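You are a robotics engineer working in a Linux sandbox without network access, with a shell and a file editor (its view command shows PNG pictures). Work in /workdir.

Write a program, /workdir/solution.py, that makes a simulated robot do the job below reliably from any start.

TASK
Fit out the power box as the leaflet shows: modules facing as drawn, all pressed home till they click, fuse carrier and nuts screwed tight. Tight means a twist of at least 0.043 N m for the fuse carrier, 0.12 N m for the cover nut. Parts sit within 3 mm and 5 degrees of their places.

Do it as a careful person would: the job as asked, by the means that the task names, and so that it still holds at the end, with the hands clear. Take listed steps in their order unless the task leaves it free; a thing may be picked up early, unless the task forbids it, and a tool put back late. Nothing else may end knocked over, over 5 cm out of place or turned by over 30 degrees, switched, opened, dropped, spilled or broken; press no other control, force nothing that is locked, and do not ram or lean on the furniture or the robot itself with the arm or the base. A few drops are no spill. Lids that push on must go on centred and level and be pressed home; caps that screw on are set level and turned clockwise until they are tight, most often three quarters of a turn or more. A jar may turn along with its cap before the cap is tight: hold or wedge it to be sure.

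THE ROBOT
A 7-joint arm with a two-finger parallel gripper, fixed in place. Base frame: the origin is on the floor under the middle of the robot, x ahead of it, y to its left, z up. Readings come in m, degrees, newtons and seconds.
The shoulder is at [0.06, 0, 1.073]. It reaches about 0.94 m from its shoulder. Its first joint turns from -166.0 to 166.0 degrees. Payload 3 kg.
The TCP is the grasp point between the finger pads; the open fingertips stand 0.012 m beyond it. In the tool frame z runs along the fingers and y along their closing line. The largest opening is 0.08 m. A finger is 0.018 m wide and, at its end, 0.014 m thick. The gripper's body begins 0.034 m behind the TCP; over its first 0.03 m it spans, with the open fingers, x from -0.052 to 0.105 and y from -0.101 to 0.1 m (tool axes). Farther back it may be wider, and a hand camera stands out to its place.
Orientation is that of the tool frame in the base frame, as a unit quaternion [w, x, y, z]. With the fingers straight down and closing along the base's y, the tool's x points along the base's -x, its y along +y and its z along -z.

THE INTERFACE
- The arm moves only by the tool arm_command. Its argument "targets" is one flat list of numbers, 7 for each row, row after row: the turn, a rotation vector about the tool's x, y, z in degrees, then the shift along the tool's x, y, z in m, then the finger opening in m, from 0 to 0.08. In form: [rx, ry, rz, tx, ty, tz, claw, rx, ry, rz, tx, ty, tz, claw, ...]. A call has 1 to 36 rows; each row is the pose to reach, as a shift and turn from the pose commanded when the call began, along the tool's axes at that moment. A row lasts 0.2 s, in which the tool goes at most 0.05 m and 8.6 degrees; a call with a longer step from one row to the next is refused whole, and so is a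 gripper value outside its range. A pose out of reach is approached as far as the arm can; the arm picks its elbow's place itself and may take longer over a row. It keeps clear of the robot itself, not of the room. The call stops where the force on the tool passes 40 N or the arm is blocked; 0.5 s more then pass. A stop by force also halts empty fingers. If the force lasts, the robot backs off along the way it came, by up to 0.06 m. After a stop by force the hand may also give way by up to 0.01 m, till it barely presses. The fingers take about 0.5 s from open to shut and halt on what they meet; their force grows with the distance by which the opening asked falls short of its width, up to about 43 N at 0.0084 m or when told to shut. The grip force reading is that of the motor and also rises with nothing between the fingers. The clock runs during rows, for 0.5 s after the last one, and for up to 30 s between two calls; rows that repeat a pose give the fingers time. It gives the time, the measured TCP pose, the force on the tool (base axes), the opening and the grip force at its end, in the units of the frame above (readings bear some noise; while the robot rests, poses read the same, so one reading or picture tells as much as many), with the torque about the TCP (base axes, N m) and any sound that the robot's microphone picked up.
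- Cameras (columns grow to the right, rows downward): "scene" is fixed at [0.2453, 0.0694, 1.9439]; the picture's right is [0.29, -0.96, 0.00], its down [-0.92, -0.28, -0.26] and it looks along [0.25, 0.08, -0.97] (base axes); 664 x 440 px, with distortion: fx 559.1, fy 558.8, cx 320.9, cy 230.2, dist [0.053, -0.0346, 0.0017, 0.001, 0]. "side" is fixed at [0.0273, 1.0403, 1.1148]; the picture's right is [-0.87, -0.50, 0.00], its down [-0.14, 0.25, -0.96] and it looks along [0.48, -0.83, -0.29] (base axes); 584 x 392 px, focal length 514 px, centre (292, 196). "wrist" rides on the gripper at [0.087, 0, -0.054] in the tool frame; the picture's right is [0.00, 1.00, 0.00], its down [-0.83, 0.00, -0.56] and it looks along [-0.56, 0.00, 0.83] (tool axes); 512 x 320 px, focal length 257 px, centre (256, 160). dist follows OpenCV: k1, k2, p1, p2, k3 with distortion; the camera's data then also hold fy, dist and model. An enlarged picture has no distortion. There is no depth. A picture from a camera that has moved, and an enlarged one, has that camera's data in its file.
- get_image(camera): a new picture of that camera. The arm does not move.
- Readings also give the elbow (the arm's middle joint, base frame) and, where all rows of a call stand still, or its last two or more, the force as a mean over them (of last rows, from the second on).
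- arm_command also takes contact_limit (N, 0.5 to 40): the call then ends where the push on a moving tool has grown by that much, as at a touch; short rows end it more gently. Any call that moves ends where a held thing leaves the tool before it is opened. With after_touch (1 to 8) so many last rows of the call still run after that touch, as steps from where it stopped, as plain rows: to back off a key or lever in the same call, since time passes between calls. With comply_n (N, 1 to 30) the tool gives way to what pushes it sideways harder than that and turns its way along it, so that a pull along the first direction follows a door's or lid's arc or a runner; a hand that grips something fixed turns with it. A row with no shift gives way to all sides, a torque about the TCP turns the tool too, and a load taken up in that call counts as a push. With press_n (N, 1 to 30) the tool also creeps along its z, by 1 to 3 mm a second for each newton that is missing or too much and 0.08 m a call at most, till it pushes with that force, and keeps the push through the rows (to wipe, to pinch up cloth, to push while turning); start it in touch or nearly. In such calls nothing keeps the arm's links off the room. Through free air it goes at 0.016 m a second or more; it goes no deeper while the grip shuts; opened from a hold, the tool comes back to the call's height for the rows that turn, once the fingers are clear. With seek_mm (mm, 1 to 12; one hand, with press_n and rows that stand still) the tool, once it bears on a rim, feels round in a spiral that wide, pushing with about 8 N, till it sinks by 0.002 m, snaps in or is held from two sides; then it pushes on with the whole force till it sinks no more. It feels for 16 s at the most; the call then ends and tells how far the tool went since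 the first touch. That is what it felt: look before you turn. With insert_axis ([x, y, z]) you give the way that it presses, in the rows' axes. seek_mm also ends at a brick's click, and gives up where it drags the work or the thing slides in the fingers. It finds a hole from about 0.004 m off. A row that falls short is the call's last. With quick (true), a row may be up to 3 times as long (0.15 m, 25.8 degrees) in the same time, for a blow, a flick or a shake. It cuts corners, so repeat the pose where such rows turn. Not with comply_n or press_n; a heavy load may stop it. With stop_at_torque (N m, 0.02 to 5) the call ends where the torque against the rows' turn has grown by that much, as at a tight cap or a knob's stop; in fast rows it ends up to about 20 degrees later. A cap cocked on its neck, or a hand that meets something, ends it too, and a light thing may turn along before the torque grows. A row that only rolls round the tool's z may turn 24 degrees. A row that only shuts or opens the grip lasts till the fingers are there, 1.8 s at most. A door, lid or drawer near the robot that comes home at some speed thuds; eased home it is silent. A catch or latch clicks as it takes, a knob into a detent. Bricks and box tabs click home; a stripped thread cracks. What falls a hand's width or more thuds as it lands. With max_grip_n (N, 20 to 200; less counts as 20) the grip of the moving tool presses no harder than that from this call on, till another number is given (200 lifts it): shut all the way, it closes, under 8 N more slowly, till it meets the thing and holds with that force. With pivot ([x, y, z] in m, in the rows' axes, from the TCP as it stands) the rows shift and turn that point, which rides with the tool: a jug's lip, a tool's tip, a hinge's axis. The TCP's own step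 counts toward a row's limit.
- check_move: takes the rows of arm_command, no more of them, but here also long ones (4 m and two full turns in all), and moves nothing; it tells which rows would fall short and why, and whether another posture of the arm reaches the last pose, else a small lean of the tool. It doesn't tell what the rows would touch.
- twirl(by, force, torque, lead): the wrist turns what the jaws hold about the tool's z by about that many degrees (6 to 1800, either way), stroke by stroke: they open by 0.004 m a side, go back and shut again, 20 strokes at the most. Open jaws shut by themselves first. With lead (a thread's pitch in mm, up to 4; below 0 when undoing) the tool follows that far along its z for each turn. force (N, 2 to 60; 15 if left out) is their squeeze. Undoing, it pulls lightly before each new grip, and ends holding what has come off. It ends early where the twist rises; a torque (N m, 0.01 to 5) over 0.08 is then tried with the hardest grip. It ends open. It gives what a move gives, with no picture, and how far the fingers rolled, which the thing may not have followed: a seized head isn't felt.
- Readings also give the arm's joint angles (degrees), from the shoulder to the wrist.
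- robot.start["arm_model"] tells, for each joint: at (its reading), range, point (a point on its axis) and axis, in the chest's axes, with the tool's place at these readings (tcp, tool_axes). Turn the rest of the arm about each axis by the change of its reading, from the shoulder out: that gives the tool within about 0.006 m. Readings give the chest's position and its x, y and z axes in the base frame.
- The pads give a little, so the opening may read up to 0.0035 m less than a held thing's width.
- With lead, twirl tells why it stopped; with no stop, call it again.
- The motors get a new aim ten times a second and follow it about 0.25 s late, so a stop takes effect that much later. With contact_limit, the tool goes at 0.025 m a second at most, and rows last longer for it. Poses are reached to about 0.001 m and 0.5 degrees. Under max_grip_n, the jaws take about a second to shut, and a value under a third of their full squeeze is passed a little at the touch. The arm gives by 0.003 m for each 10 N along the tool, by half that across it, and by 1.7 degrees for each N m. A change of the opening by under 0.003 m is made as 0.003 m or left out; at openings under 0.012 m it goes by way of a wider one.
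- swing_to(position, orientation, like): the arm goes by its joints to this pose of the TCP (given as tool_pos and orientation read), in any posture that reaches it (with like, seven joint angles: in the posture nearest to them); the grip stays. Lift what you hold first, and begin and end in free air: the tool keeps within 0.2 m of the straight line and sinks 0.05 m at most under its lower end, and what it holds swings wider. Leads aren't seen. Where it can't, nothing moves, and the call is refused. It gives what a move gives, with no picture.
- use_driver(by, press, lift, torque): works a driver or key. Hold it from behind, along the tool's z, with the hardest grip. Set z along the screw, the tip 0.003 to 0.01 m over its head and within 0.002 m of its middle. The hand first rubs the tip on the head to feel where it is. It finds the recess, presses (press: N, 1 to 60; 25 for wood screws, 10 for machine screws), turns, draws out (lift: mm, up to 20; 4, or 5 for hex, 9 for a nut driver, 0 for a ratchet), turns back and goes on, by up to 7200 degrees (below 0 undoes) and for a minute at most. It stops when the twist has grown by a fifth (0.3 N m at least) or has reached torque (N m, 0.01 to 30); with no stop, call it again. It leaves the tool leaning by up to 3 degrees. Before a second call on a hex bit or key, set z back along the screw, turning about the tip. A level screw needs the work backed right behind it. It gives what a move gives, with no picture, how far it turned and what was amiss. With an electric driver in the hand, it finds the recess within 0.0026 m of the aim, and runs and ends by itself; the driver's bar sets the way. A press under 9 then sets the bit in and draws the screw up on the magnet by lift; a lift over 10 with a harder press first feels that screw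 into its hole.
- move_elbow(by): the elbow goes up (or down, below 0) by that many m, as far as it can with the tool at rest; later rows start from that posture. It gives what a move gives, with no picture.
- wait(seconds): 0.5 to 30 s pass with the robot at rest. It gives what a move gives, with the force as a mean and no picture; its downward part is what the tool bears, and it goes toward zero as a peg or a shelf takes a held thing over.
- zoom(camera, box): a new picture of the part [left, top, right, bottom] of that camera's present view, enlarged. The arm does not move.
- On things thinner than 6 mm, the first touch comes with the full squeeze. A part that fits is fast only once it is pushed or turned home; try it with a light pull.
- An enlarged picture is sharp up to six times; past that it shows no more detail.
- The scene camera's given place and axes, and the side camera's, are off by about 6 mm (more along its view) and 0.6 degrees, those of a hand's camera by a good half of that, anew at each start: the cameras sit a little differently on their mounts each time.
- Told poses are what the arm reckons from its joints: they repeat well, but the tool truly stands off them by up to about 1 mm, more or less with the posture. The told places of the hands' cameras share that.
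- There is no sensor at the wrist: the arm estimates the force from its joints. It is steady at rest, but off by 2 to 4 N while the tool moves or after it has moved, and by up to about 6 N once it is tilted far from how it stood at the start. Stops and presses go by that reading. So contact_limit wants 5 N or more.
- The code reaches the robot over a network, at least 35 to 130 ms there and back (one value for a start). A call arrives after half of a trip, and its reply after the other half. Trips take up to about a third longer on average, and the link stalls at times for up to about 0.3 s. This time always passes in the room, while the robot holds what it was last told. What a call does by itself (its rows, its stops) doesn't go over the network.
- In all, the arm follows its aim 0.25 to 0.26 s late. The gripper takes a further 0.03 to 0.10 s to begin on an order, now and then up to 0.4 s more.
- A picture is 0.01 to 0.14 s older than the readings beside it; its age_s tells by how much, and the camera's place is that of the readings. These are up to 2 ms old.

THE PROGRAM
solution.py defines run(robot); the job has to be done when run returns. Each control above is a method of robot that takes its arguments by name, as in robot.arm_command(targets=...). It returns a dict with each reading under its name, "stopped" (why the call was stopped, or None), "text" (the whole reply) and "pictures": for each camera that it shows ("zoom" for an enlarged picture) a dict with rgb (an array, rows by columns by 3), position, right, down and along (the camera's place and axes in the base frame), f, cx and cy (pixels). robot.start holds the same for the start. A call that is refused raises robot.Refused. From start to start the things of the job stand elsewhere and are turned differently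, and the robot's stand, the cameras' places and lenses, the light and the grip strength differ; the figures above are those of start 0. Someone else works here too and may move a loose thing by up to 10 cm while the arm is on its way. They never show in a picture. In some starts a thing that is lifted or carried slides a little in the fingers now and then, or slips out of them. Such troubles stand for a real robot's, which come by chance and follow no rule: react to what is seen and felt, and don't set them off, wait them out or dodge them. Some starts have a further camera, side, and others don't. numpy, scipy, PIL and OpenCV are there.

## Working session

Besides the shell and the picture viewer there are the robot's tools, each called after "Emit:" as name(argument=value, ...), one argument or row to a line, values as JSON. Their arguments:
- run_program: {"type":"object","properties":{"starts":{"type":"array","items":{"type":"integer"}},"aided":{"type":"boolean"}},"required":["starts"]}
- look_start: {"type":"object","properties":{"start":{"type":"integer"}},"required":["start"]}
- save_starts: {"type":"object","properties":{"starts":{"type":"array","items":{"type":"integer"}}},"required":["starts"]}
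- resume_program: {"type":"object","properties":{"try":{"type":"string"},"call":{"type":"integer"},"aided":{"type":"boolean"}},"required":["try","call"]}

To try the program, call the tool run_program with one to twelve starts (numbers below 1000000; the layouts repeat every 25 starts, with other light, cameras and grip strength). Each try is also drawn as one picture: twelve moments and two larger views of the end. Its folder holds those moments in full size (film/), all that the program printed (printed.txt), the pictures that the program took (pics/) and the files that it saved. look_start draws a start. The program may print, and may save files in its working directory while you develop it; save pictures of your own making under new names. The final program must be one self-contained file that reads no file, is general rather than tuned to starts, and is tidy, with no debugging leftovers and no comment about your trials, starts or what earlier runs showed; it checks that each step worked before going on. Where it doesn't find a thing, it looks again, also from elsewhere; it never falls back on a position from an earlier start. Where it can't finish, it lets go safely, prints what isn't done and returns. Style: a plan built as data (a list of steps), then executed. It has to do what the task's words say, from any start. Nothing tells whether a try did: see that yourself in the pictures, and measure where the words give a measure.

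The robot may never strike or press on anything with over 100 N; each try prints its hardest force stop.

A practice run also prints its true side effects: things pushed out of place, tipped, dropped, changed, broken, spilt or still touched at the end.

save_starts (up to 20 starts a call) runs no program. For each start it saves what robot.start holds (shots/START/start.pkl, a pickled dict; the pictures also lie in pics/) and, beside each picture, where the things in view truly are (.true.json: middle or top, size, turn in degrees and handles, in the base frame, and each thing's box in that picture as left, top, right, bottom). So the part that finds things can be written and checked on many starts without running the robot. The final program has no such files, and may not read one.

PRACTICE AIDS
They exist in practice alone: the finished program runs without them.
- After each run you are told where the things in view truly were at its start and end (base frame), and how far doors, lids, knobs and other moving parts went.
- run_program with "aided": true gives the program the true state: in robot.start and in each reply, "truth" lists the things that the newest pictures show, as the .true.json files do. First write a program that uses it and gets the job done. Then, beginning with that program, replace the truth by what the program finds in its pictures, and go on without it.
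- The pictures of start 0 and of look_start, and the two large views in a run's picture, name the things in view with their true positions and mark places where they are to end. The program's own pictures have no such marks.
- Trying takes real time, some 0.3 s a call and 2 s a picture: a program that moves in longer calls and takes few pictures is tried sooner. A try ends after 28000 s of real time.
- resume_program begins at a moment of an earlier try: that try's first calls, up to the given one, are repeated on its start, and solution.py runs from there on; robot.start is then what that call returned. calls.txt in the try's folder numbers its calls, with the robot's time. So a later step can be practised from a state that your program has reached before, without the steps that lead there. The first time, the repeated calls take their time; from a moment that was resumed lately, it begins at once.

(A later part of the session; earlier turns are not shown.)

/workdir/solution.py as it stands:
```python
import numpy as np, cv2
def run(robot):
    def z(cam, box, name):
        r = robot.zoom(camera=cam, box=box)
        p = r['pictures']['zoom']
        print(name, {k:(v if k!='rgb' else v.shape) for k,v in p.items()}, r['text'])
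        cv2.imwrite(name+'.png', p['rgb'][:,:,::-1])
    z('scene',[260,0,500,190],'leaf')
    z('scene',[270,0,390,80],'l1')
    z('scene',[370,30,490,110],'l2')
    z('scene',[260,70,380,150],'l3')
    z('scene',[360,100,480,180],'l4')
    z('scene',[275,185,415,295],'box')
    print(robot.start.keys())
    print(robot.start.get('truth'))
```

View /workdir/v/a.png

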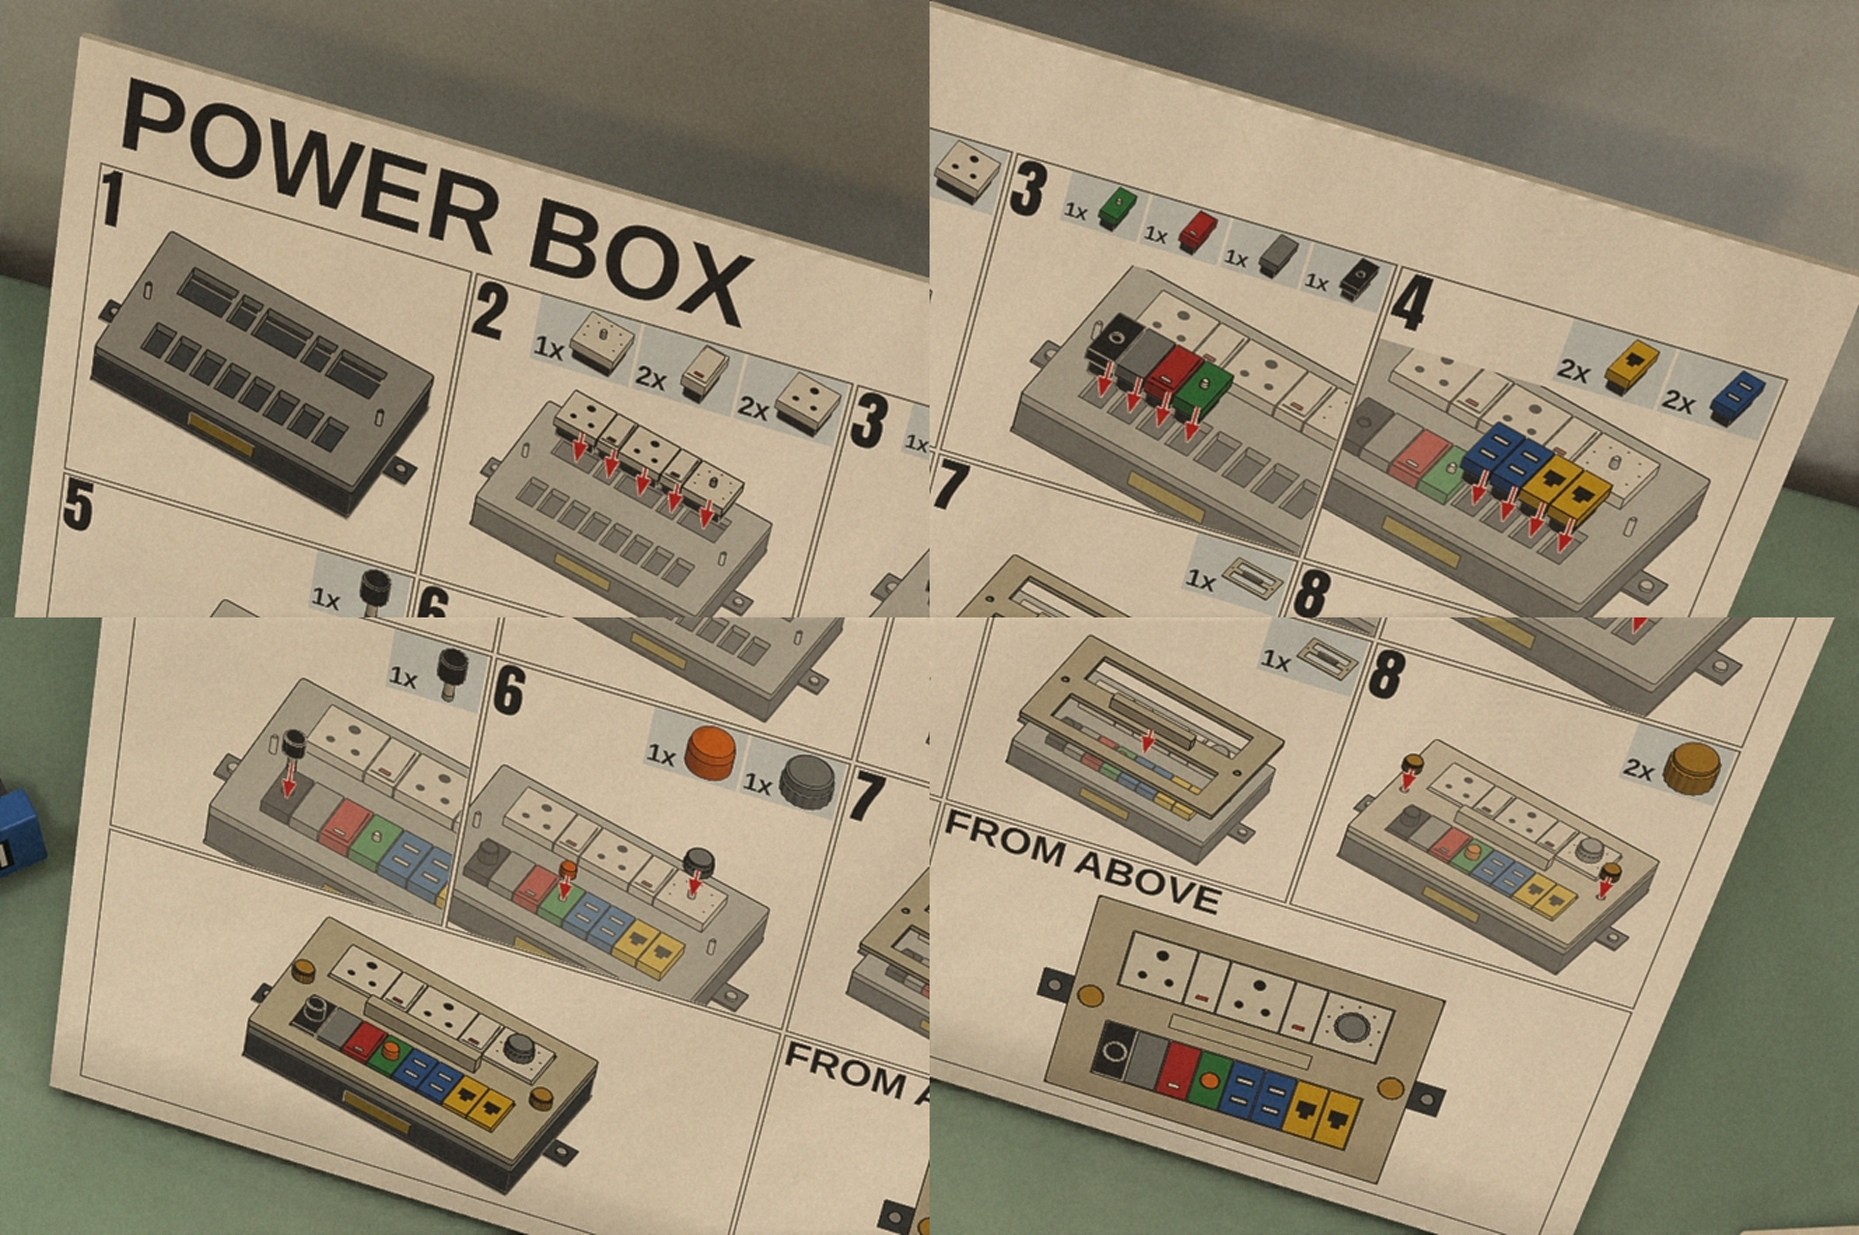

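View /workdir/runs/003_start0/box.png

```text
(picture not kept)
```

```bash
mkdir -p /workdir/dev; cd /workdir; cat > dev/base.py <<'EOF'
import numpy as np, cv2, pickle, time
from scipy.spatial.transform import Rotation as Rot

def Rz(d): return Rot.from_euler('z', d, degrees=True).as_matrix()
def Ry(d): return Rot.from_euler('y', d, degrees=True).as_matrix()
def Rx(d): return Rot.from_euler('x', d, degrees=True).as_matrix()
DOWN = np.diag([-1., 1., -1.])
def quatR(q): return Rot.from_quat([q[1], q[2], q[3], q[0]]).as_matrix()
def Rquat(R):
    q = Rot.from_matrix(R).as_quat(); return [q[3], q[0], q[1], q[2]]

class Arm:
    def __init__(s, robot):
        s.r = robot; s.last = robot.start
        s.p = np.array(s.last['tool_pos']); s.R = quatR(s.last['orientation']); s.w = s.last['width']
        s.n = 0; s.log = []
    def meas(s): return np.array(s.last['tool_pos']), quatR(s.last['orientation'])
    def rows(s, poses, **kw):
        t = []
        for p, R, w in poses:
            t += list(Rot.from_matrix(s.R.T @ R).as_rotvec(degrees=True)) + list(s.R.T @ (p - s.p)) + [w]
        s.last = s.r.arm_command(targets=[float(x) for x in t], **kw)
        s.p, s.R, s.w = poses[-1]
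        if s.last['stopped'] or kw.get('press_n') or kw.get('comply_n'):
            s.p, s.R = s.meas()
        return s.last
    def move(s, p=None, R=None, w=None, step=0.045, astep=8, hold=0, **kw):
        p = s.p if p is None else np.array(p, float); R = s.R if R is None else R; w = s.w if w is None else w
        rv = Rot.from_matrix(s.R.T @ R).as_rotvec()
        n = int(max(1, np.ceil(np.linalg.norm(p - s.p) / step), np.ceil(np.degrees(np.linalg.norm(rv)) / astep)))
        poses = [(s.p + (p - s.p) * k / n, s.R @ Rot.from_rotvec(rv * k / n).as_matrix(), w) for k in range(1, n + 1)]
        poses += [poses[-1]] * hold
        for i in range(0, len(poses), 36):
            r = s.rows(poses[i:i + 36], **kw)
            if r['stopped']: break
        return r
    def pic(s, cam='wrist', box=None, name=None):
        r = s.r.get_image(camera=cam) if box is None else s.r.zoom(camera=cam, box=[float(b) for b in box])
        p = dict(r['pictures']['zoom' if box is not None else cam])
        p['tool_pos'] = s.last['tool_pos']; p['orientation'] = s.last['orientation']; p['cam'] = cam; p['width']=s.last['width']
        p['truth'] = r.get('truth')
        if name:
            pickle.dump(p, open(name + '.pkl', 'wb')); cv2.imwrite(name + '.png', p['rgb'][:, :, ::-1])
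        return p
EOF
cat dev/base.py > solution.py; cat >> solution.py <<'EOF'
def run(robot):
    a = Arm(robot)
    t=time.time()
    r = a.move([0.45,0.08,0.95], DOWN)
    print(time.time()-t, r.keys(), r['text'], r.get('pictures',{}).keys())
    t=time.time()
    a.pic(name='w0'); print(time.time()-t)
    r = robot.get_image(camera='wrist'); print(r.keys(), r['text'])
    a.pic(box=[128,60,384,220],name='w0z')
    a.pic('side',name='s0')
    r = a.move([0.52,0.08,0.90], DOWN@Ry(-25)); print(r['text'])
    a.pic(name='w1')
    r = a.move([0.52,0.08,0.90], DOWN@Ry(34)); print(r['text'])
    a.pic(name='w2')
    a.pic('side',name='s2')
    r = a.move([0.45,0.2,0.90], DOWN); print(r['text'])
    a.pic('side',name='s3')
    r = a.move([0.45,0.2,0.90], Rz(60)@DOWN); print(r['text'])
    a.pic('side',name='s4')
    r = a.move([0.45,0.2,0.90], Rz(-30)@DOWN); print(r['text'])
    a.pic('side',name='s5')
EOF
```

```text
(no output)
```

Emit:
run_program(
  starts=[0],
)

```text
start 0: the program ran to its end; ended at 16 s after 16 calls; force stops 0; side effects: none; picture: runs/004_start0/film.png
truly, at the start (base frame, m): cover plate middle [0.726, -0.257, 0.753], turned -70.0 degrees; socket module middle [0.352, 0.405, 0.756], turned 13.0 degrees; switch module middle [0.624, 0.351, 0.75], turned 65.0 degrees; socket module middle [0.396, 0.306, 0.756], turned 17.0 degrees; switch module middle [0.664, 0.512, 0.75], turned 39.0 degrees; dimmer module middle [0.498, 0.424, 0.76], turned -27.0 degrees; fuse module middle [0.631, 0.26, 0.751], turned 90.0 degrees; blank module middle [0.401, 0.034, 0.75], turned -12.0 degrees; main switch module middle [0.333, 0.564, 0.75], turned 72.0 degrees; lamp module middle [0.411, 0.612, 0.751], turned 23.0 degrees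; charger module middle [0.609, 0.433, 0.75], turned -114.0 degrees; charger module middle [0.814, 0.406, 0.75], turned 42.0 degrees; data module middle [0.426, 0.528, 0.75], turned -60.0 degrees; data module middle [0.349, 0.494, 0.75], turned -104.0 degrees; dimmer knob middle [0.441, -0.129, 0.776], turned 157.0 degrees; lamp lens middle [0.423, -0.171, 0.774], turned 157.0 degrees
truly, at the end (base frame, m): cover plate middle [0.726, -0.257, 0.753], turned -70.0 degrees; socket module middle [0.352, 0.405, 0.756], turned 13.0 degrees; switch module middle [0.624, 0.351, 0.75], turned 65.0 degrees; socket module middle [0.396, 0.306, 0.756], turned 17.0 degrees; switch module middle [0.664, 0.512, 0.75], turned 39.0 degrees; dimmer module middle [0.498, 0.424, 0.76], turned -27.0 degrees; fuse module middle [0.631, 0.26, 0.751], turned 90.0 degrees; blank module middle [0.401, 0.034, 0.75], turned -12.0 degrees; main switch module middle [0.333, 0.564, 0.75], turned 72.0 degrees; lamp module middle [0.411, 0.612, 0.751], turned 23.0 degrees; charger module middle [0.609, 0.433, 0.75], turned -114.0 degrees; charger module middle [0.814, 0.406, 0.75], turned 42.0 degrees; data module middle [0.426, 0.528, 0.75], turned -60.0 degrees; data module middle [0.349, 0.494, 0.75], turned -104.0 degrees; dimmer knob middle [0.441, -0.129, 0.776], turned 157.0 degrees; lamp lens middle [0.423, -0.171, 0.774], turned 157.0 degrees
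t angles: [45.8, -17.5, -35.8, 154.3, -15.5, 41.1, 23.1]
elbow: [0.0731, -0.056, 1.394]
joints allow a turn about the tool's z of: [100.0, -260.0]
chest position: [0.0001, -0.0001, 1.0731]
chest axes: [[1.0, 0.0, 0.0], [0.0, 1.0, 0.0], [0.0, 0.0, 1.0]] dict_keys([])
0.596545934677124
dict_keys(['stopped', 'text', 'taken', 'pictures']) taken
time: 6.2
tool_pos: [0.5201, 0.0804, 0.9004]
orientation: [0.218, -0.001, 0.976, 0.001]
wrist_force: [-1.6, 0.0, 0.4]
wrist_torque: [-0.22, 0.0, -0.03]
width: 0.08
grip_force: 0.1
joint angles: [37.7, 3.5, -36.8, 153.0, -56.8, -1.9, 58.5]
elbow: [0.158, 0.0129, 1.384]
joints allow a turn about the tool's z of: [170.0, -270.0]
chest position: [0.0001, -0.0001, 1.0731]
chest axes: [[1.0, 0.0, 0.0], [0.0, 1.0, 0.0], [0.0, 0.0, 1.0]]
time: 8.8
tool_pos: [0.5196, 0.0806, 0.9007]
orientation: [-0.293, -0.001, 0.956, 0.0]
wrist_force: [1.5, 1.5, 1.0]
wrist_torque: [-0.21, 0.02, 0.05]
width: 0.08
grip_force: 0.0
joint angles: [27.1, 20.8, -20.0, 116.7, 10.6, 78.1, 0.7]
elbow: [0.237, 0.0591, 1.341]
joints allow a turn about the tool's z of: [150.0, -220.0]
chest position: [0.0002, 0.0, 1.0731]
chest axes: [[1.0, 0.0, 0.0], [0.0, 1.0, 0.0], [0.0, 0.0, 1.0]]
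time: 10.7
tool_pos: [0.4497, 0.2003, 0.9005]
orientation: [0.001, 0.0, 1.0, 0.0]
wrist_force: [-0.6, 0.0, -0.1]
wrist_torque: [-0.18, -0.01, 0.04]
width: 0.08
grip_force: 0.1
joint angles: [39.7, -1.0, -12.5, 149.1, -0.6, 31.7, 27.6]
elbow: [0.1291, 0.034, 1.39]
joints allow a turn about the tool's z of: [90.0, -230.0]
chest position: [0.0001, -0.0001, 1.0731]
chest axes: [[1.0, 0.0, -0.0001], [0.0, 1.0, 0.0], [0.0001, 0.0, 1.0]]
time: 13.0
tool_pos: [0.45, 0.1997, 0.9002]
orientation: [0.0, -0.502, 0.865, 0.001]
wrist_force: [0.2, 0.6, -0.1]
wrist_torque: [-0.19, 0.11, 0.04]
width: 0.08
grip_force: 0.0
joint angles: [39.0, -0.8, -12.0, 149.0, -0.1, 31.9, -33.0]
elbow: [0.1302, 0.0351, 1.39]
joints allow a turn about the tool's z of: [150.0, -170.0]
chest position: [0.0001, -0.0001, 1.0731]
chest axes: [[1.0, 0.0, 0.0], [0.0, 1.0, 0.0], [0.0, 0.0, 1.0]]
time: 16.2
tool_pos: [0.45, 0.2001, 0.9001]
orientation: [0.001, 0.259, 0.966, 0.0]
wrist_force: [-1.1, 0.6, 0.3]
wrist_torque: [-0.08, 0.01, -0.04]
width: 0.08
grip_force: 0.1
joint angles: [36.4, -0.8, -9.3, 149.1, -0.4, 31.7, 57.5]
elbow: [0.1302, 0.0351, 1.39]
joints allow a turn about the tool's z of: [60.0, -260.0]
chest position: [0.0001, -0.0001, 1.0731]
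chest axes: [[1.0, 0.0, 0.0], [0.0, 1.0, 0.0], [0.0, 0.0, 1.0]]
```

```bash
cd /workdir; cat > dev/mont.py <<'EOF'
import sys, cv2, numpy as np
def mont(files, out, cols=3, w=640):
    ims=[]
    for f in files:
        im = cv2.imread(f) if isinstance(f,str) else f
        im = cv2.resize(im,(w,int(round(im.shape[0]*w/im.shape[1]))),interpolation=cv2.INTER_CUBIC if w>im.shape[1] else cv2.INTER_AREA)
        if isinstance(f,str): cv2.putText(im,f.split('/')[-1][:-4],(4,16),0,0.55,(0,255,255),1,cv2.LINE_AA)
        ims.append(im)
    h=max(i.shape[0] for i in ims)
    ims=[np.pad(i,((0,h-i.shape[0]),(0,0),(0,0))) for i in ims]
    while len(ims)%cols: ims.append(ims[0]*0)
    cv2.imwrite(out,np.vstack([np.hstack(ims[i:i+cols]) for i in range(0,len(ims),cols)]))
if __name__=='__main__':
    mont(sys.argv[3:], '/workdir/v/a.png', int(sys.argv[1]), int(sys.argv[2]))
EOF
cd runs/004_start0; python3 ../../dev/mont.py 3 640 w0.png w0z.png w1.png w2.png s0.png s2.png s3.png s4.png s5.png; head -12 printed.txt
```

```text
1.8357892036437988 dict_keys(['stopped', 'text', 'time', 'tool_pos', 'orientation', 'wrist_force', 'wrist_torque', 'width', 'grip_force', 'joint angles', 'elbow', "joints allow a turn about the tool's z of", 'chest position', 'chest axes', 'pictures']) time: 3.4
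tool_pos: [0.4496, 0.0809, 0.9502]
orientation: [0.0, 0.0, 1.0, 0.0]
wrist_force: [0.0, 0.5, 1.3]
wrist_torque: [-0.24, 0.0, 0.03]
width: 0.08
grip_force: 0.1
joint angles: [45.8, -17.5, -35.8, 154.3, -15.5, 41.1, 23.1]
elbow: [0.0731, -0.056, 1.394]
joints allow a turn about the tool's z of: [100.0, -260.0]
chest position: [0.0001, -0.0001, 1.0731]
chest axes: [[1.0, 0.0, 0.0], [0.0, 1.0, 0.0], [0.0, 0.0, 1.0]] dict_keys([])
```

View /workdir/v/a.png

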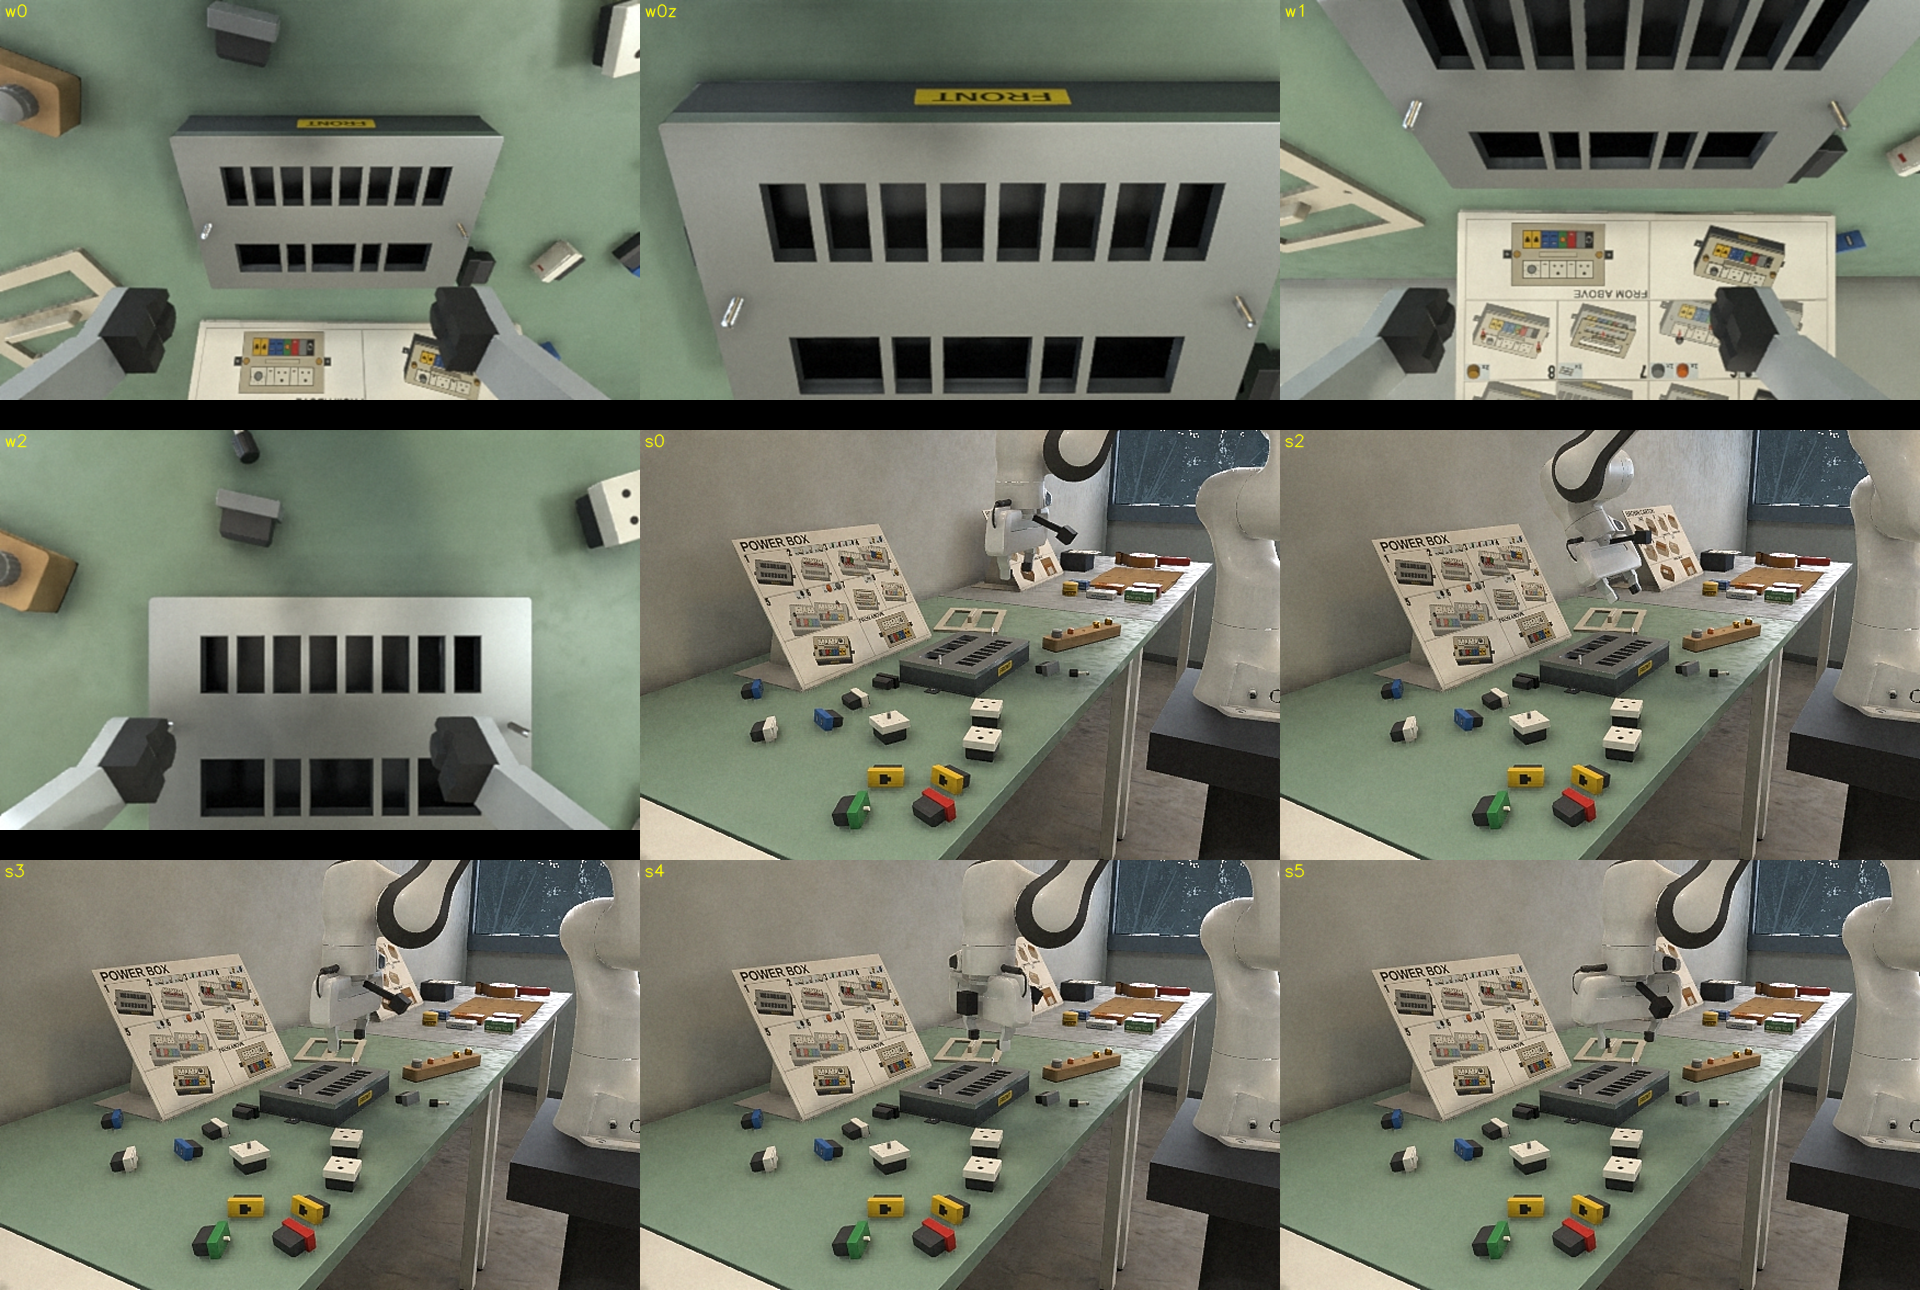

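```bash
cd /workdir; python3 -c "
import json,glob,collections,numpy as np
allp=collections.defaultdict(list)
for i in range(40):
    th={}
    for f in glob.glob(f'shots/{i}/pics/*.true.json'):
        for t in json.load(open(f))['things']:
            th[(t['name'],tuple(t['centre']))]=t
    print(i,len(th),' '.join(f\"{t['name'][:4]}:{t['tilt']}\" for k,t in sorted(th.items())), min(t['foot_top_z'][0] for t in th.values() if t['tilt']==0), len(glob.glob(f'shots/{i}/pics/*.true.json')))
    for t in th.values(): allp[t['name']].append(t['centre']+[t['yaw']])
for k,v in allp.items():
    v=np.array(v); print(k,len(v),v.min(0),v.max(0), np.hypot(v[:,0]-0.06,v[:,1]).min().round(3), np.hypot(v[:,0]-0.06,v[:,1]).max().round(3))
"
```

```text
0 16 blan:81 char:81 char:81 cove:0 data:81 data:81 dimm:0 dimm:0 fuse:90 lamp:0 lamp:81 main:81 sock:0 sock:0 swit:81 swit:81 0.74 3
1 16 blan:81 char:81 char:81 cove:0 data:81 data:81 dimm:0 dimm:0 fuse:90 lamp:0 lamp:81 main:81 sock:0 sock:0 swit:81 swit:81 0.74 3
2 16 blan:81 char:81 char:81 cove:0 data:81 data:81 dimm:0 dimm:0 fuse:90 lamp:0 lamp:81 main:81 sock:0 sock:0 swit:81 swit:81 0.74 3
3 16 blan:81 char:81 char:81 cove:0 data:81 data:81 dimm:0 dimm:0 fuse:90 lamp:0 lamp:81 main:81 sock:0 sock:0 swit:81 swit:81 0.74 3
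4 16 blan:81 char:81 char:81 cove:0 data:81 data:81 dimm:0 dimm:0 fuse:90 lamp:0 lamp:81 main:81 sock:0 sock:0 swit:81 swit:81 0.74 3
5 16 blan:81 char:81 char:81 cove:0 data:81 data:81 dimm:0 dimm:0 fuse:90 lamp:0 lamp:81 main:81 sock:0 sock:0 swit:81 swit:81 0.74 3
6 16 blan:81 char:81 char:81 cove:0 data:81 data:81 dimm:0 dimm:0 fuse:90 lamp:0 lamp:81 main:81 sock:0 sock:0 swit:81 swit:81 0.74 3
7 16 blan:81 char:81 char:81 cove:0 data:81 data:81 dimm:0 dimm:0 fuse:90 lamp:0 lamp:81 main:81 sock:0 sock:0 swit:81 swit:81 0.74 3
8 16 blan:81 char:81 char:81 cove:0 data:81 data:81 dimm:0 dimm:0 fuse:90 lamp:0 lamp:81 main:81 sock:0 sock:0 swit:81 swit:81 0.74 3
9 16 blan:81 char:81 char:81 cove:0 data:81 data:81 dimm:0 dimm:0 fuse:90 lamp:0 lamp:81 main:81 sock:0 sock:0 swit:81 swit:81 0.74 3
10 16 blan:81 char:81 char:81 cove:0 data:81 data:81 dimm:0 dimm:0 fuse:90 lamp:0 lamp:81 main:81 sock:0 sock:0 swit:81 swit:81 0.74 3
11 16 blan:81 char:81 char:81 cove:0 data:81 data:81 dimm:0 dimm:0 fuse:90 lamp:0 lamp:81 main:81 sock:0 sock:0 swit:81 swit:81 0.74 3
12 16 blan:81 char:81 char:81 cove:0 data:81 data:81 dimm:0 dimm:0 fuse:90 lamp:0 lamp:81 main:81 sock:0 sock:0 swit:81 swit:81 0.74 3
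13 16 blan:81 char:81 char:81 cove:0 data:81 data:81 dimm:0 dimm:0 fuse:90 lamp:0 lamp:81 main:81 sock:0 sock:0 swit:81 swit:81 0.74 3
14 16 blan:81 char:81 char:81 cove:0 data:81 data:81 dimm:0 dimm:0 fuse:90 lamp:0 lamp:81 main:81 sock:0 sock:0 swit:81 swit:81 0.74 3
15 16 blan:81 char:81 char:81 cove:0 data:81 data:81 dimm:0 dimm:0 fuse:90 lamp:0 lamp:81 main:81 sock:0 sock:0 swit:81 swit:81 0.74 3
16 16 blan:81 char:81 char:81 cove:0 data:81 data:81 dimm:0 dimm:0 fuse:90 lamp:0 lamp:91 main:81 sock:0 sock:0 swit:81 swit:81 0.74 3
17 16 blan:81 char:81 char:81 cove:0 data:81 data:81 dimm:0 dimm:0 fuse:90 lamp:0 lamp:81 main:81 sock:0 sock:0 swit:81 swit:81 0.74 3
18 16 blan:81 char:81 char:81 cove:0 data:81 data:81 dimm:0 dimm:0 fuse:95 lamp:0 lamp:81 main:81 sock:0 sock:0 swit:81 swit:81 0.74 3
19 16 blan:81 char:81 char:81 cove:0 data:81 data:81 dimm:0 dimm:0 fuse:90 lamp:0 lamp:81 main:81 sock:0 sock:0 swit:81 swit:81 0.74 3
20 16 blan:81 char:81 char:81 cove:0 data:81 data:81 dimm:0 dimm:0 fuse:90 lamp:0 lamp:81 main:81 sock:0 sock:0 swit:81 swit:81 0.74 3
21 16 blan:81 char:81 char:81 cove:0 data:81 data:81 dimm:0 dimm:0 fuse:90 lamp:0 lamp:81 main:81 sock:0 sock:0 swit:81 swit:81 0.74 3
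22 16 blan:81 char:81 char:81 cove:0 data:81 data:81 dimm:0 dimm:0 fuse:90 lamp:0 lamp:81 main:81 sock:0 sock:0 swit:81 swit:81 0.74 3
23 16 blan:81 char:81 char:81 cove:0 data:81 data:81 dimm:0 dimm:0 fuse:90 lamp:0 lamp:88 main:81 sock:0 sock:0 swit:81 swit:81 0.74 3
24 16 blan:81 char:81 char:81 cove:0 data:81 data:81 dimm:0 dimm:0 fuse:90 lamp:0 lamp:81 main:81 sock:0 sock:0 swit:81 swit:81 0.74 3
25 16 blan:81 char:81 char:81 cove:0 data:81 data:81 dimm:0 dimm:0 fuse:90 lamp:0 lamp:81 main:81 sock:0 sock:0 swit:81 swit:81 0.74 3
26 16 blan:81 char:81 char:81 cove:0 data:81 data:81 dimm:0 dimm:0 fuse:90 lamp:0 lamp:81 main:81 sock:0 sock:0 swit:81 swit:81 0.74 3
27 16 blan:81 char:81 char:81 cove:0 data:81 data:81 dimm:0 dimm:0 fuse:90 lamp:0 lamp:81 main:81 sock:0 sock:0 swit:81 swit:81 0.74 3
28 16 blan:81 char:81 char:81 cove:0 data:81 data:81 dimm:0 dimm:0 fuse:90 lamp:0 lamp:81 main:81 sock:0 sock:0 swit:81 swit:81 0.74 3
29 16 blan:81 char:81 char:81 cove:0 data:81 data:81 dimm:0 dimm:0 fuse:90 lamp:0 lamp:81 main:81 sock:0 sock:0 swit:81 swit:81 0.74 3
30 16 blan:81 char:81 char:81 cove:0 data:81 data:81 dimm:0 dimm:0 fuse:90 lamp:0 lamp:81 main:81 sock:0 sock:0 swit:81 swit:81 0.74 3
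31 16 blan:81 char:81 char:81 cove:0 data:81 data:81 dimm:0 dimm:0 fuse:90 lamp:0 lamp:81 main:81 sock:0 sock:0 swit:81 swit:81 0.74 3
32 16 blan:81 char:81 char:81 cove:0 data:81 data:81 dimm:0 dimm:0 fuse:90 lamp:0 lamp:81 main:81 sock:0 sock:0 swit:81 swit:81 0.74 3
33 16 blan:81 char:81 char:81 cove:0 data:81 data:81 dimm:0 dimm:0 fuse:90 lamp:0 lamp:81 main:81 sock:0 sock:0 swit:81 swit:81 0.74 3
34 16 blan:81 char:81 char:81 cove:0 data:81 data:81 dimm:0 dimm:0 fuse:90 lamp:0 lamp:81 main:81 sock:0 sock:0 swit:81 swit:81 0.74 3
35 16 blan:81 char:81 char:81 cove:0 data:81 data:81 dimm:0 dimm:0 fuse:90 lamp:0 lamp:81 main:81 sock:0 sock:0 swit:81 swit:81 0.74 3
36 16 blan:81 char:81 char:81 cove:0 data:81 data:81 dimm:0 dimm:0 fuse:90 lamp:0 lamp:81 main:81 sock:0 sock:0 swit:81 swit:81 0.74 3
37 16 blan:81 char:81 char:81 cove:0 data:81 data:81 dimm:0 dimm:0 fuse:90 lamp:0 lamp:81 main:81 sock:0 sock:0 swit:81 swit:81 0.74 3
38 16 blan:81 char:81 char:81 cove:0 data:81 data:81 dimm:0 dimm:0 fuse:90 lamp:0 lamp:81 main:81 sock:0 sock:0 swit:81 swit:81 0.74 3
39 16 blan:81 char:81 char:81 cove:0 data:81 data:81 dimm:0 dimm:0 fuse:90 lamp:0 lamp:81 main:81 sock:0 sock:0 swit:81 swit:81 0.74 3
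cover plate 40 [ 9.00e-02 -7.30e-01  7.53e-01 -1.63e+02] [  0.796   0.273   0.753 179.   ] 0.538 0.789
socket module 80 [ 7.70e-02 -2.98e-01  7.56e-01 -1.75e+02] [  0.759   0.83    0.756 143.   ] 0.298 0.859
switch module 80 [-5.50e-02 -4.66e-01  7.50e-01 -1.77e+02] [  0.735   0.834   0.75  179.   ] 0.328 0.856
dimmer module 40 [-2.10e-02 -2.62e-01  7.60e-01 -1.69e+02] [  0.928   0.844   0.76  155.   ] 0.453 0.889
fuse module 40 [-6.50e-02 -3.85e-01  7.51e-01 -1.60e+02] [  0.84    0.707   0.752 173.   ] 0.274 0.89
blank module 40 [ 2.80e-02 -3.52e-01  7.50e-01 -1.79e+02] [  0.801   0.76    0.75  176.   ] 0.307 0.803
main switch module 40 [ 6.50e-02 -3.54e-01  7.50e-01 -1.77e+02] [  0.776   0.806   0.75  163.   ] 0.347 0.861
lamp module 40 [ 1.54e-01 -1.78e-01  7.51e-01 -1.76e+02] [  0.745   0.803   0.751 161.   ] 0.226 0.859
charger module 80 [-4.10e-02 -2.66e-01  7.50e-01 -1.78e+02] [  0.859   0.737   0.75  163.   ] 0.283 0.886
data module 80 [-2.20e-02 -3.17e-01  7.50e-01 -1.73e+02] [  0.821   0.783   0.75  179.   ] 0.253 0.824
dimmer knob 40 [ 1.70e-02 -4.43e-01  7.76e-01 -1.80e+02] [  0.553   0.234   0.776 180.   ] 0.293 0.529
lamp lens 40 [-2.00e-02 -4.65e-01  7.74e-01 -1.80e+02] [  0.584   0.199   0.774 180.   ] 0.309 0.556
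```

```bash
cd /workdir; python3 -c "
import pickle,cv2,sys
sys.path.insert(0,'dev')
from mont import mont
mont([cv2.imread(f'shots/{i}/pics/000_scene.png') for i in range(12,25)]+[cv2.imread(f'shots/{i}/pics/000_scene.png') for i in (25,26,27)],'v/a.png',4,500)
"
```

```text
(no output)
```

View /workdir/v/a.png

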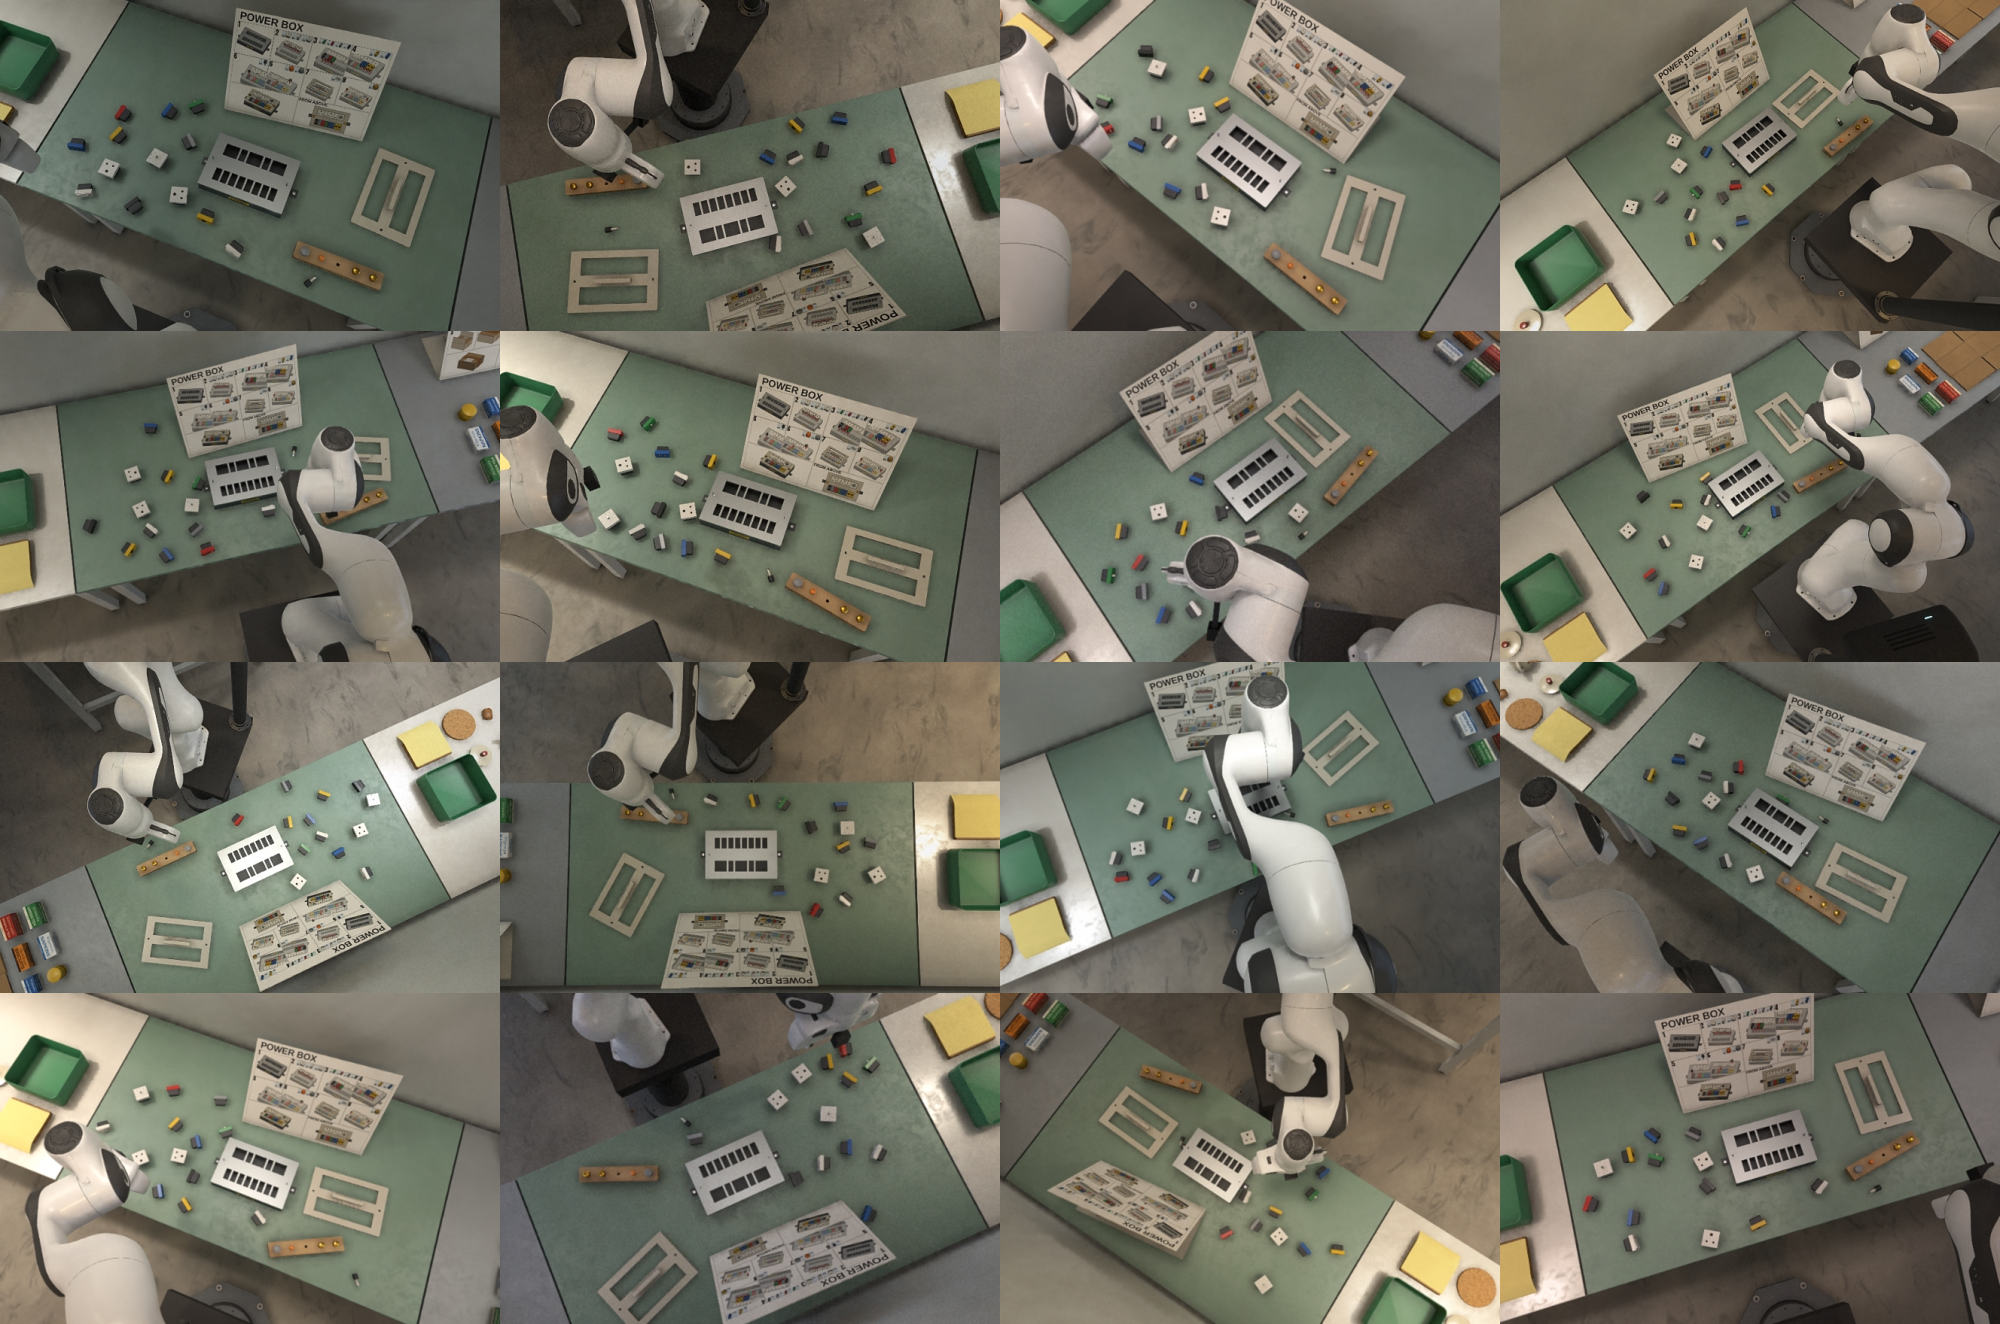

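```bash
cd /workdir; cat >> dev/base.py <<'EOF'

CAMP = np.array([0.087, 0, -0.054]); CAMZ = np.array([-0.562, 0, 0.827])
def look(a, pt, yaw, pitch=0, d=0.2, zoom=3, name=None):
    R = Rz(yaw) @ DOWN @ Ry(pitch)
    p = np.array(pt) - R @ (CAMP + d * CAMZ)
    r = a.move(p, R, hold=2)
    if r['stopped']: print(name, 'stopped', r['stopped'])
    w, h = 256 / zoom, 160 / zoom
    return a.pic(box=[256 - w, 160 - h, 256 + w, 160 + h] if zoom > 1 else None, name=name)
EOF
cat dev/base.py > solution.py; cat >> solution.py <<'EOF'
def run(robot):
    a = Arm(robot)
    box=[0.573,0.092,0.775]
    k=0
    for yaw,pitch in [(0,0),(0,30),(60,10),(120,25),(170,20),(-60,10),(-90,30)]:
        look(a,box,yaw,pitch,0.27,1.6,f'box{k}'); k+=1
    for nm,pt in [('carrier',[0.34,0.035,0.745]),('blank',[0.401,0.034,0.75]),('knob',[0.432,-0.15,0.775]),('nuts',[0.375,-0.275,0.775]),('socket',[0.396,0.306,0.756]),('dimmer',[0.498,0.424,0.76]),('fuse',[0.631,0.26,0.751]),('switch',[0.624,0.351,0.75]),('charger',[0.609,0.433,0.75]),('data',[0.426,0.528,0.75]),('lamp',[0.411,0.612,0.751]),('main',[0.333,0.564,0.75])]:
        az=np.degrees(np.arctan2(pt[1],pt[0]-0.06))
        for k,(yaw,pitch) in enumerate([(-70,-15),(0,30),(70,-15),(150,-15)]):
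            look(a,pt,az+yaw,pitch,0.2,3 if nm in('knob','nuts') else 4,f'{nm}{k}')
    for k,(yaw,pitch) in enumerate([(-80,-10),(-20,0),(40,0)]):
        look(a,[0.726,-0.257,0.745],yaw,pitch,0.27,1.4,f'cover{k}')
EOF
```

```text
(no output)
```

Emit:
run_program(
  starts=[0],
  aided=true,
)

```text
start 0: the program ran to its end; ended at 75 s after 116 calls; force stops 7, the hardest at 59 N; side effects: none; picture: runs/005_start0/film.png
truly, at the start (base frame, m): cover plate middle [0.726, -0.257, 0.753], turned -70.0 degrees; socket module middle [0.352, 0.405, 0.756], turned 13.0 degrees; switch module middle [0.624, 0.351, 0.75], turned 65.0 degrees; socket module middle [0.396, 0.306, 0.756], turned 17.0 degrees; switch module middle [0.664, 0.512, 0.75], turned 39.0 degrees; dimmer module middle [0.498, 0.424, 0.76], turned -27.0 degrees; fuse module middle [0.631, 0.26, 0.751], turned 90.0 degrees; blank module middle [0.401, 0.034, 0.75], turned -12.0 degrees; main switch module middle [0.333, 0.564, 0.75], turned 72.0 degrees; lamp module middle [0.411, 0.612, 0.751], turned 23.0 degrees; charger module middle [0.609, 0.433, 0.75], turned -114.0 degrees; charger module middle [0.814, 0.406, 0.75], turned 42.0 degrees; data module middle [0.426, 0.528, 0.75], turned -60.0 degrees; data module middle [0.349, 0.494, 0.75], turned -104.0 degrees; dimmer knob middle [0.441, -0.129, 0.776], turned 157.0 degrees; lamp lens middle [0.423, -0.171, 0.774], turned 157.0 degrees
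truly, at the end (base frame, m): cover plate middle [0.726, -0.257, 0.753], turned -70.0 degrees; socket module middle [0.352, 0.405, 0.756], turned 13.0 degrees; switch module middle [0.624, 0.351, 0.75], turned 65.0 degrees; socket module middle [0.396, 0.306, 0.756], turned 17.0 degrees; switch module middle [0.664, 0.512, 0.75], turned 39.0 degrees; dimmer module middle [0.498, 0.424, 0.76], turned -27.0 degrees; fuse module middle [0.631, 0.26, 0.751], turned 90.0 degrees; blank module middle [0.401, 0.034, 0.75], turned -12.0 degrees; main switch module middle [0.333, 0.564, 0.75], turned 72.0 degrees; lamp module middle [0.411, 0.612, 0.751], turned 23.0 degrees; charger module middle [0.609, 0.433, 0.75], turned -114.0 degrees; charger module middle [0.814, 0.406, 0.75], turned 42.0 degrees; data module middle [0.426, 0.528, 0.75], turned -60.0 degrees; data module middle [0.349, 0.494, 0.75], turned -104.0 degrees; dimmer knob middle [0.438, -0.163, 0.776], turned 156.0 degrees; lamp lens middle [0.419, -0.204, 0.774], turned 158.0 degrees
socket0 stopped stopped in row 10: the force on the tool passed its limit at 49 N (the readings are from after the stop); the commanded pose is now the measured one
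lamp2 stopped stopped in row 2: the force on the tool passed its limit at 43 N (the readings are from after the stop); the commanded pose is now the measured one
lamp3 stopped stopped in row 2: the force on the tool passed its limit at 44 N (the readings are from after the stop); the commanded pose is now the measured one
main0 stopped stopped in row 2: the force on the tool passed its limit at 49 N (the readings are from after the stop); the commanded pose is now the measured one
main1 stopped stopped in row 2: the force on the tool passed its limit at 59 N (the readings are from after the stop); the commanded pose is now the measured one
main2 stopped stopped in row 2: the force on the tool passed its limit at 47 N (the readings are from after the stop); the commanded pose is now the measured one
main3 stopped stopped in row 2: the force on the tool passed its limit at 53 N (the readings are from after the stop); the commanded pose is now the measured one
```

View /workdir/runs/005_start0/film.png

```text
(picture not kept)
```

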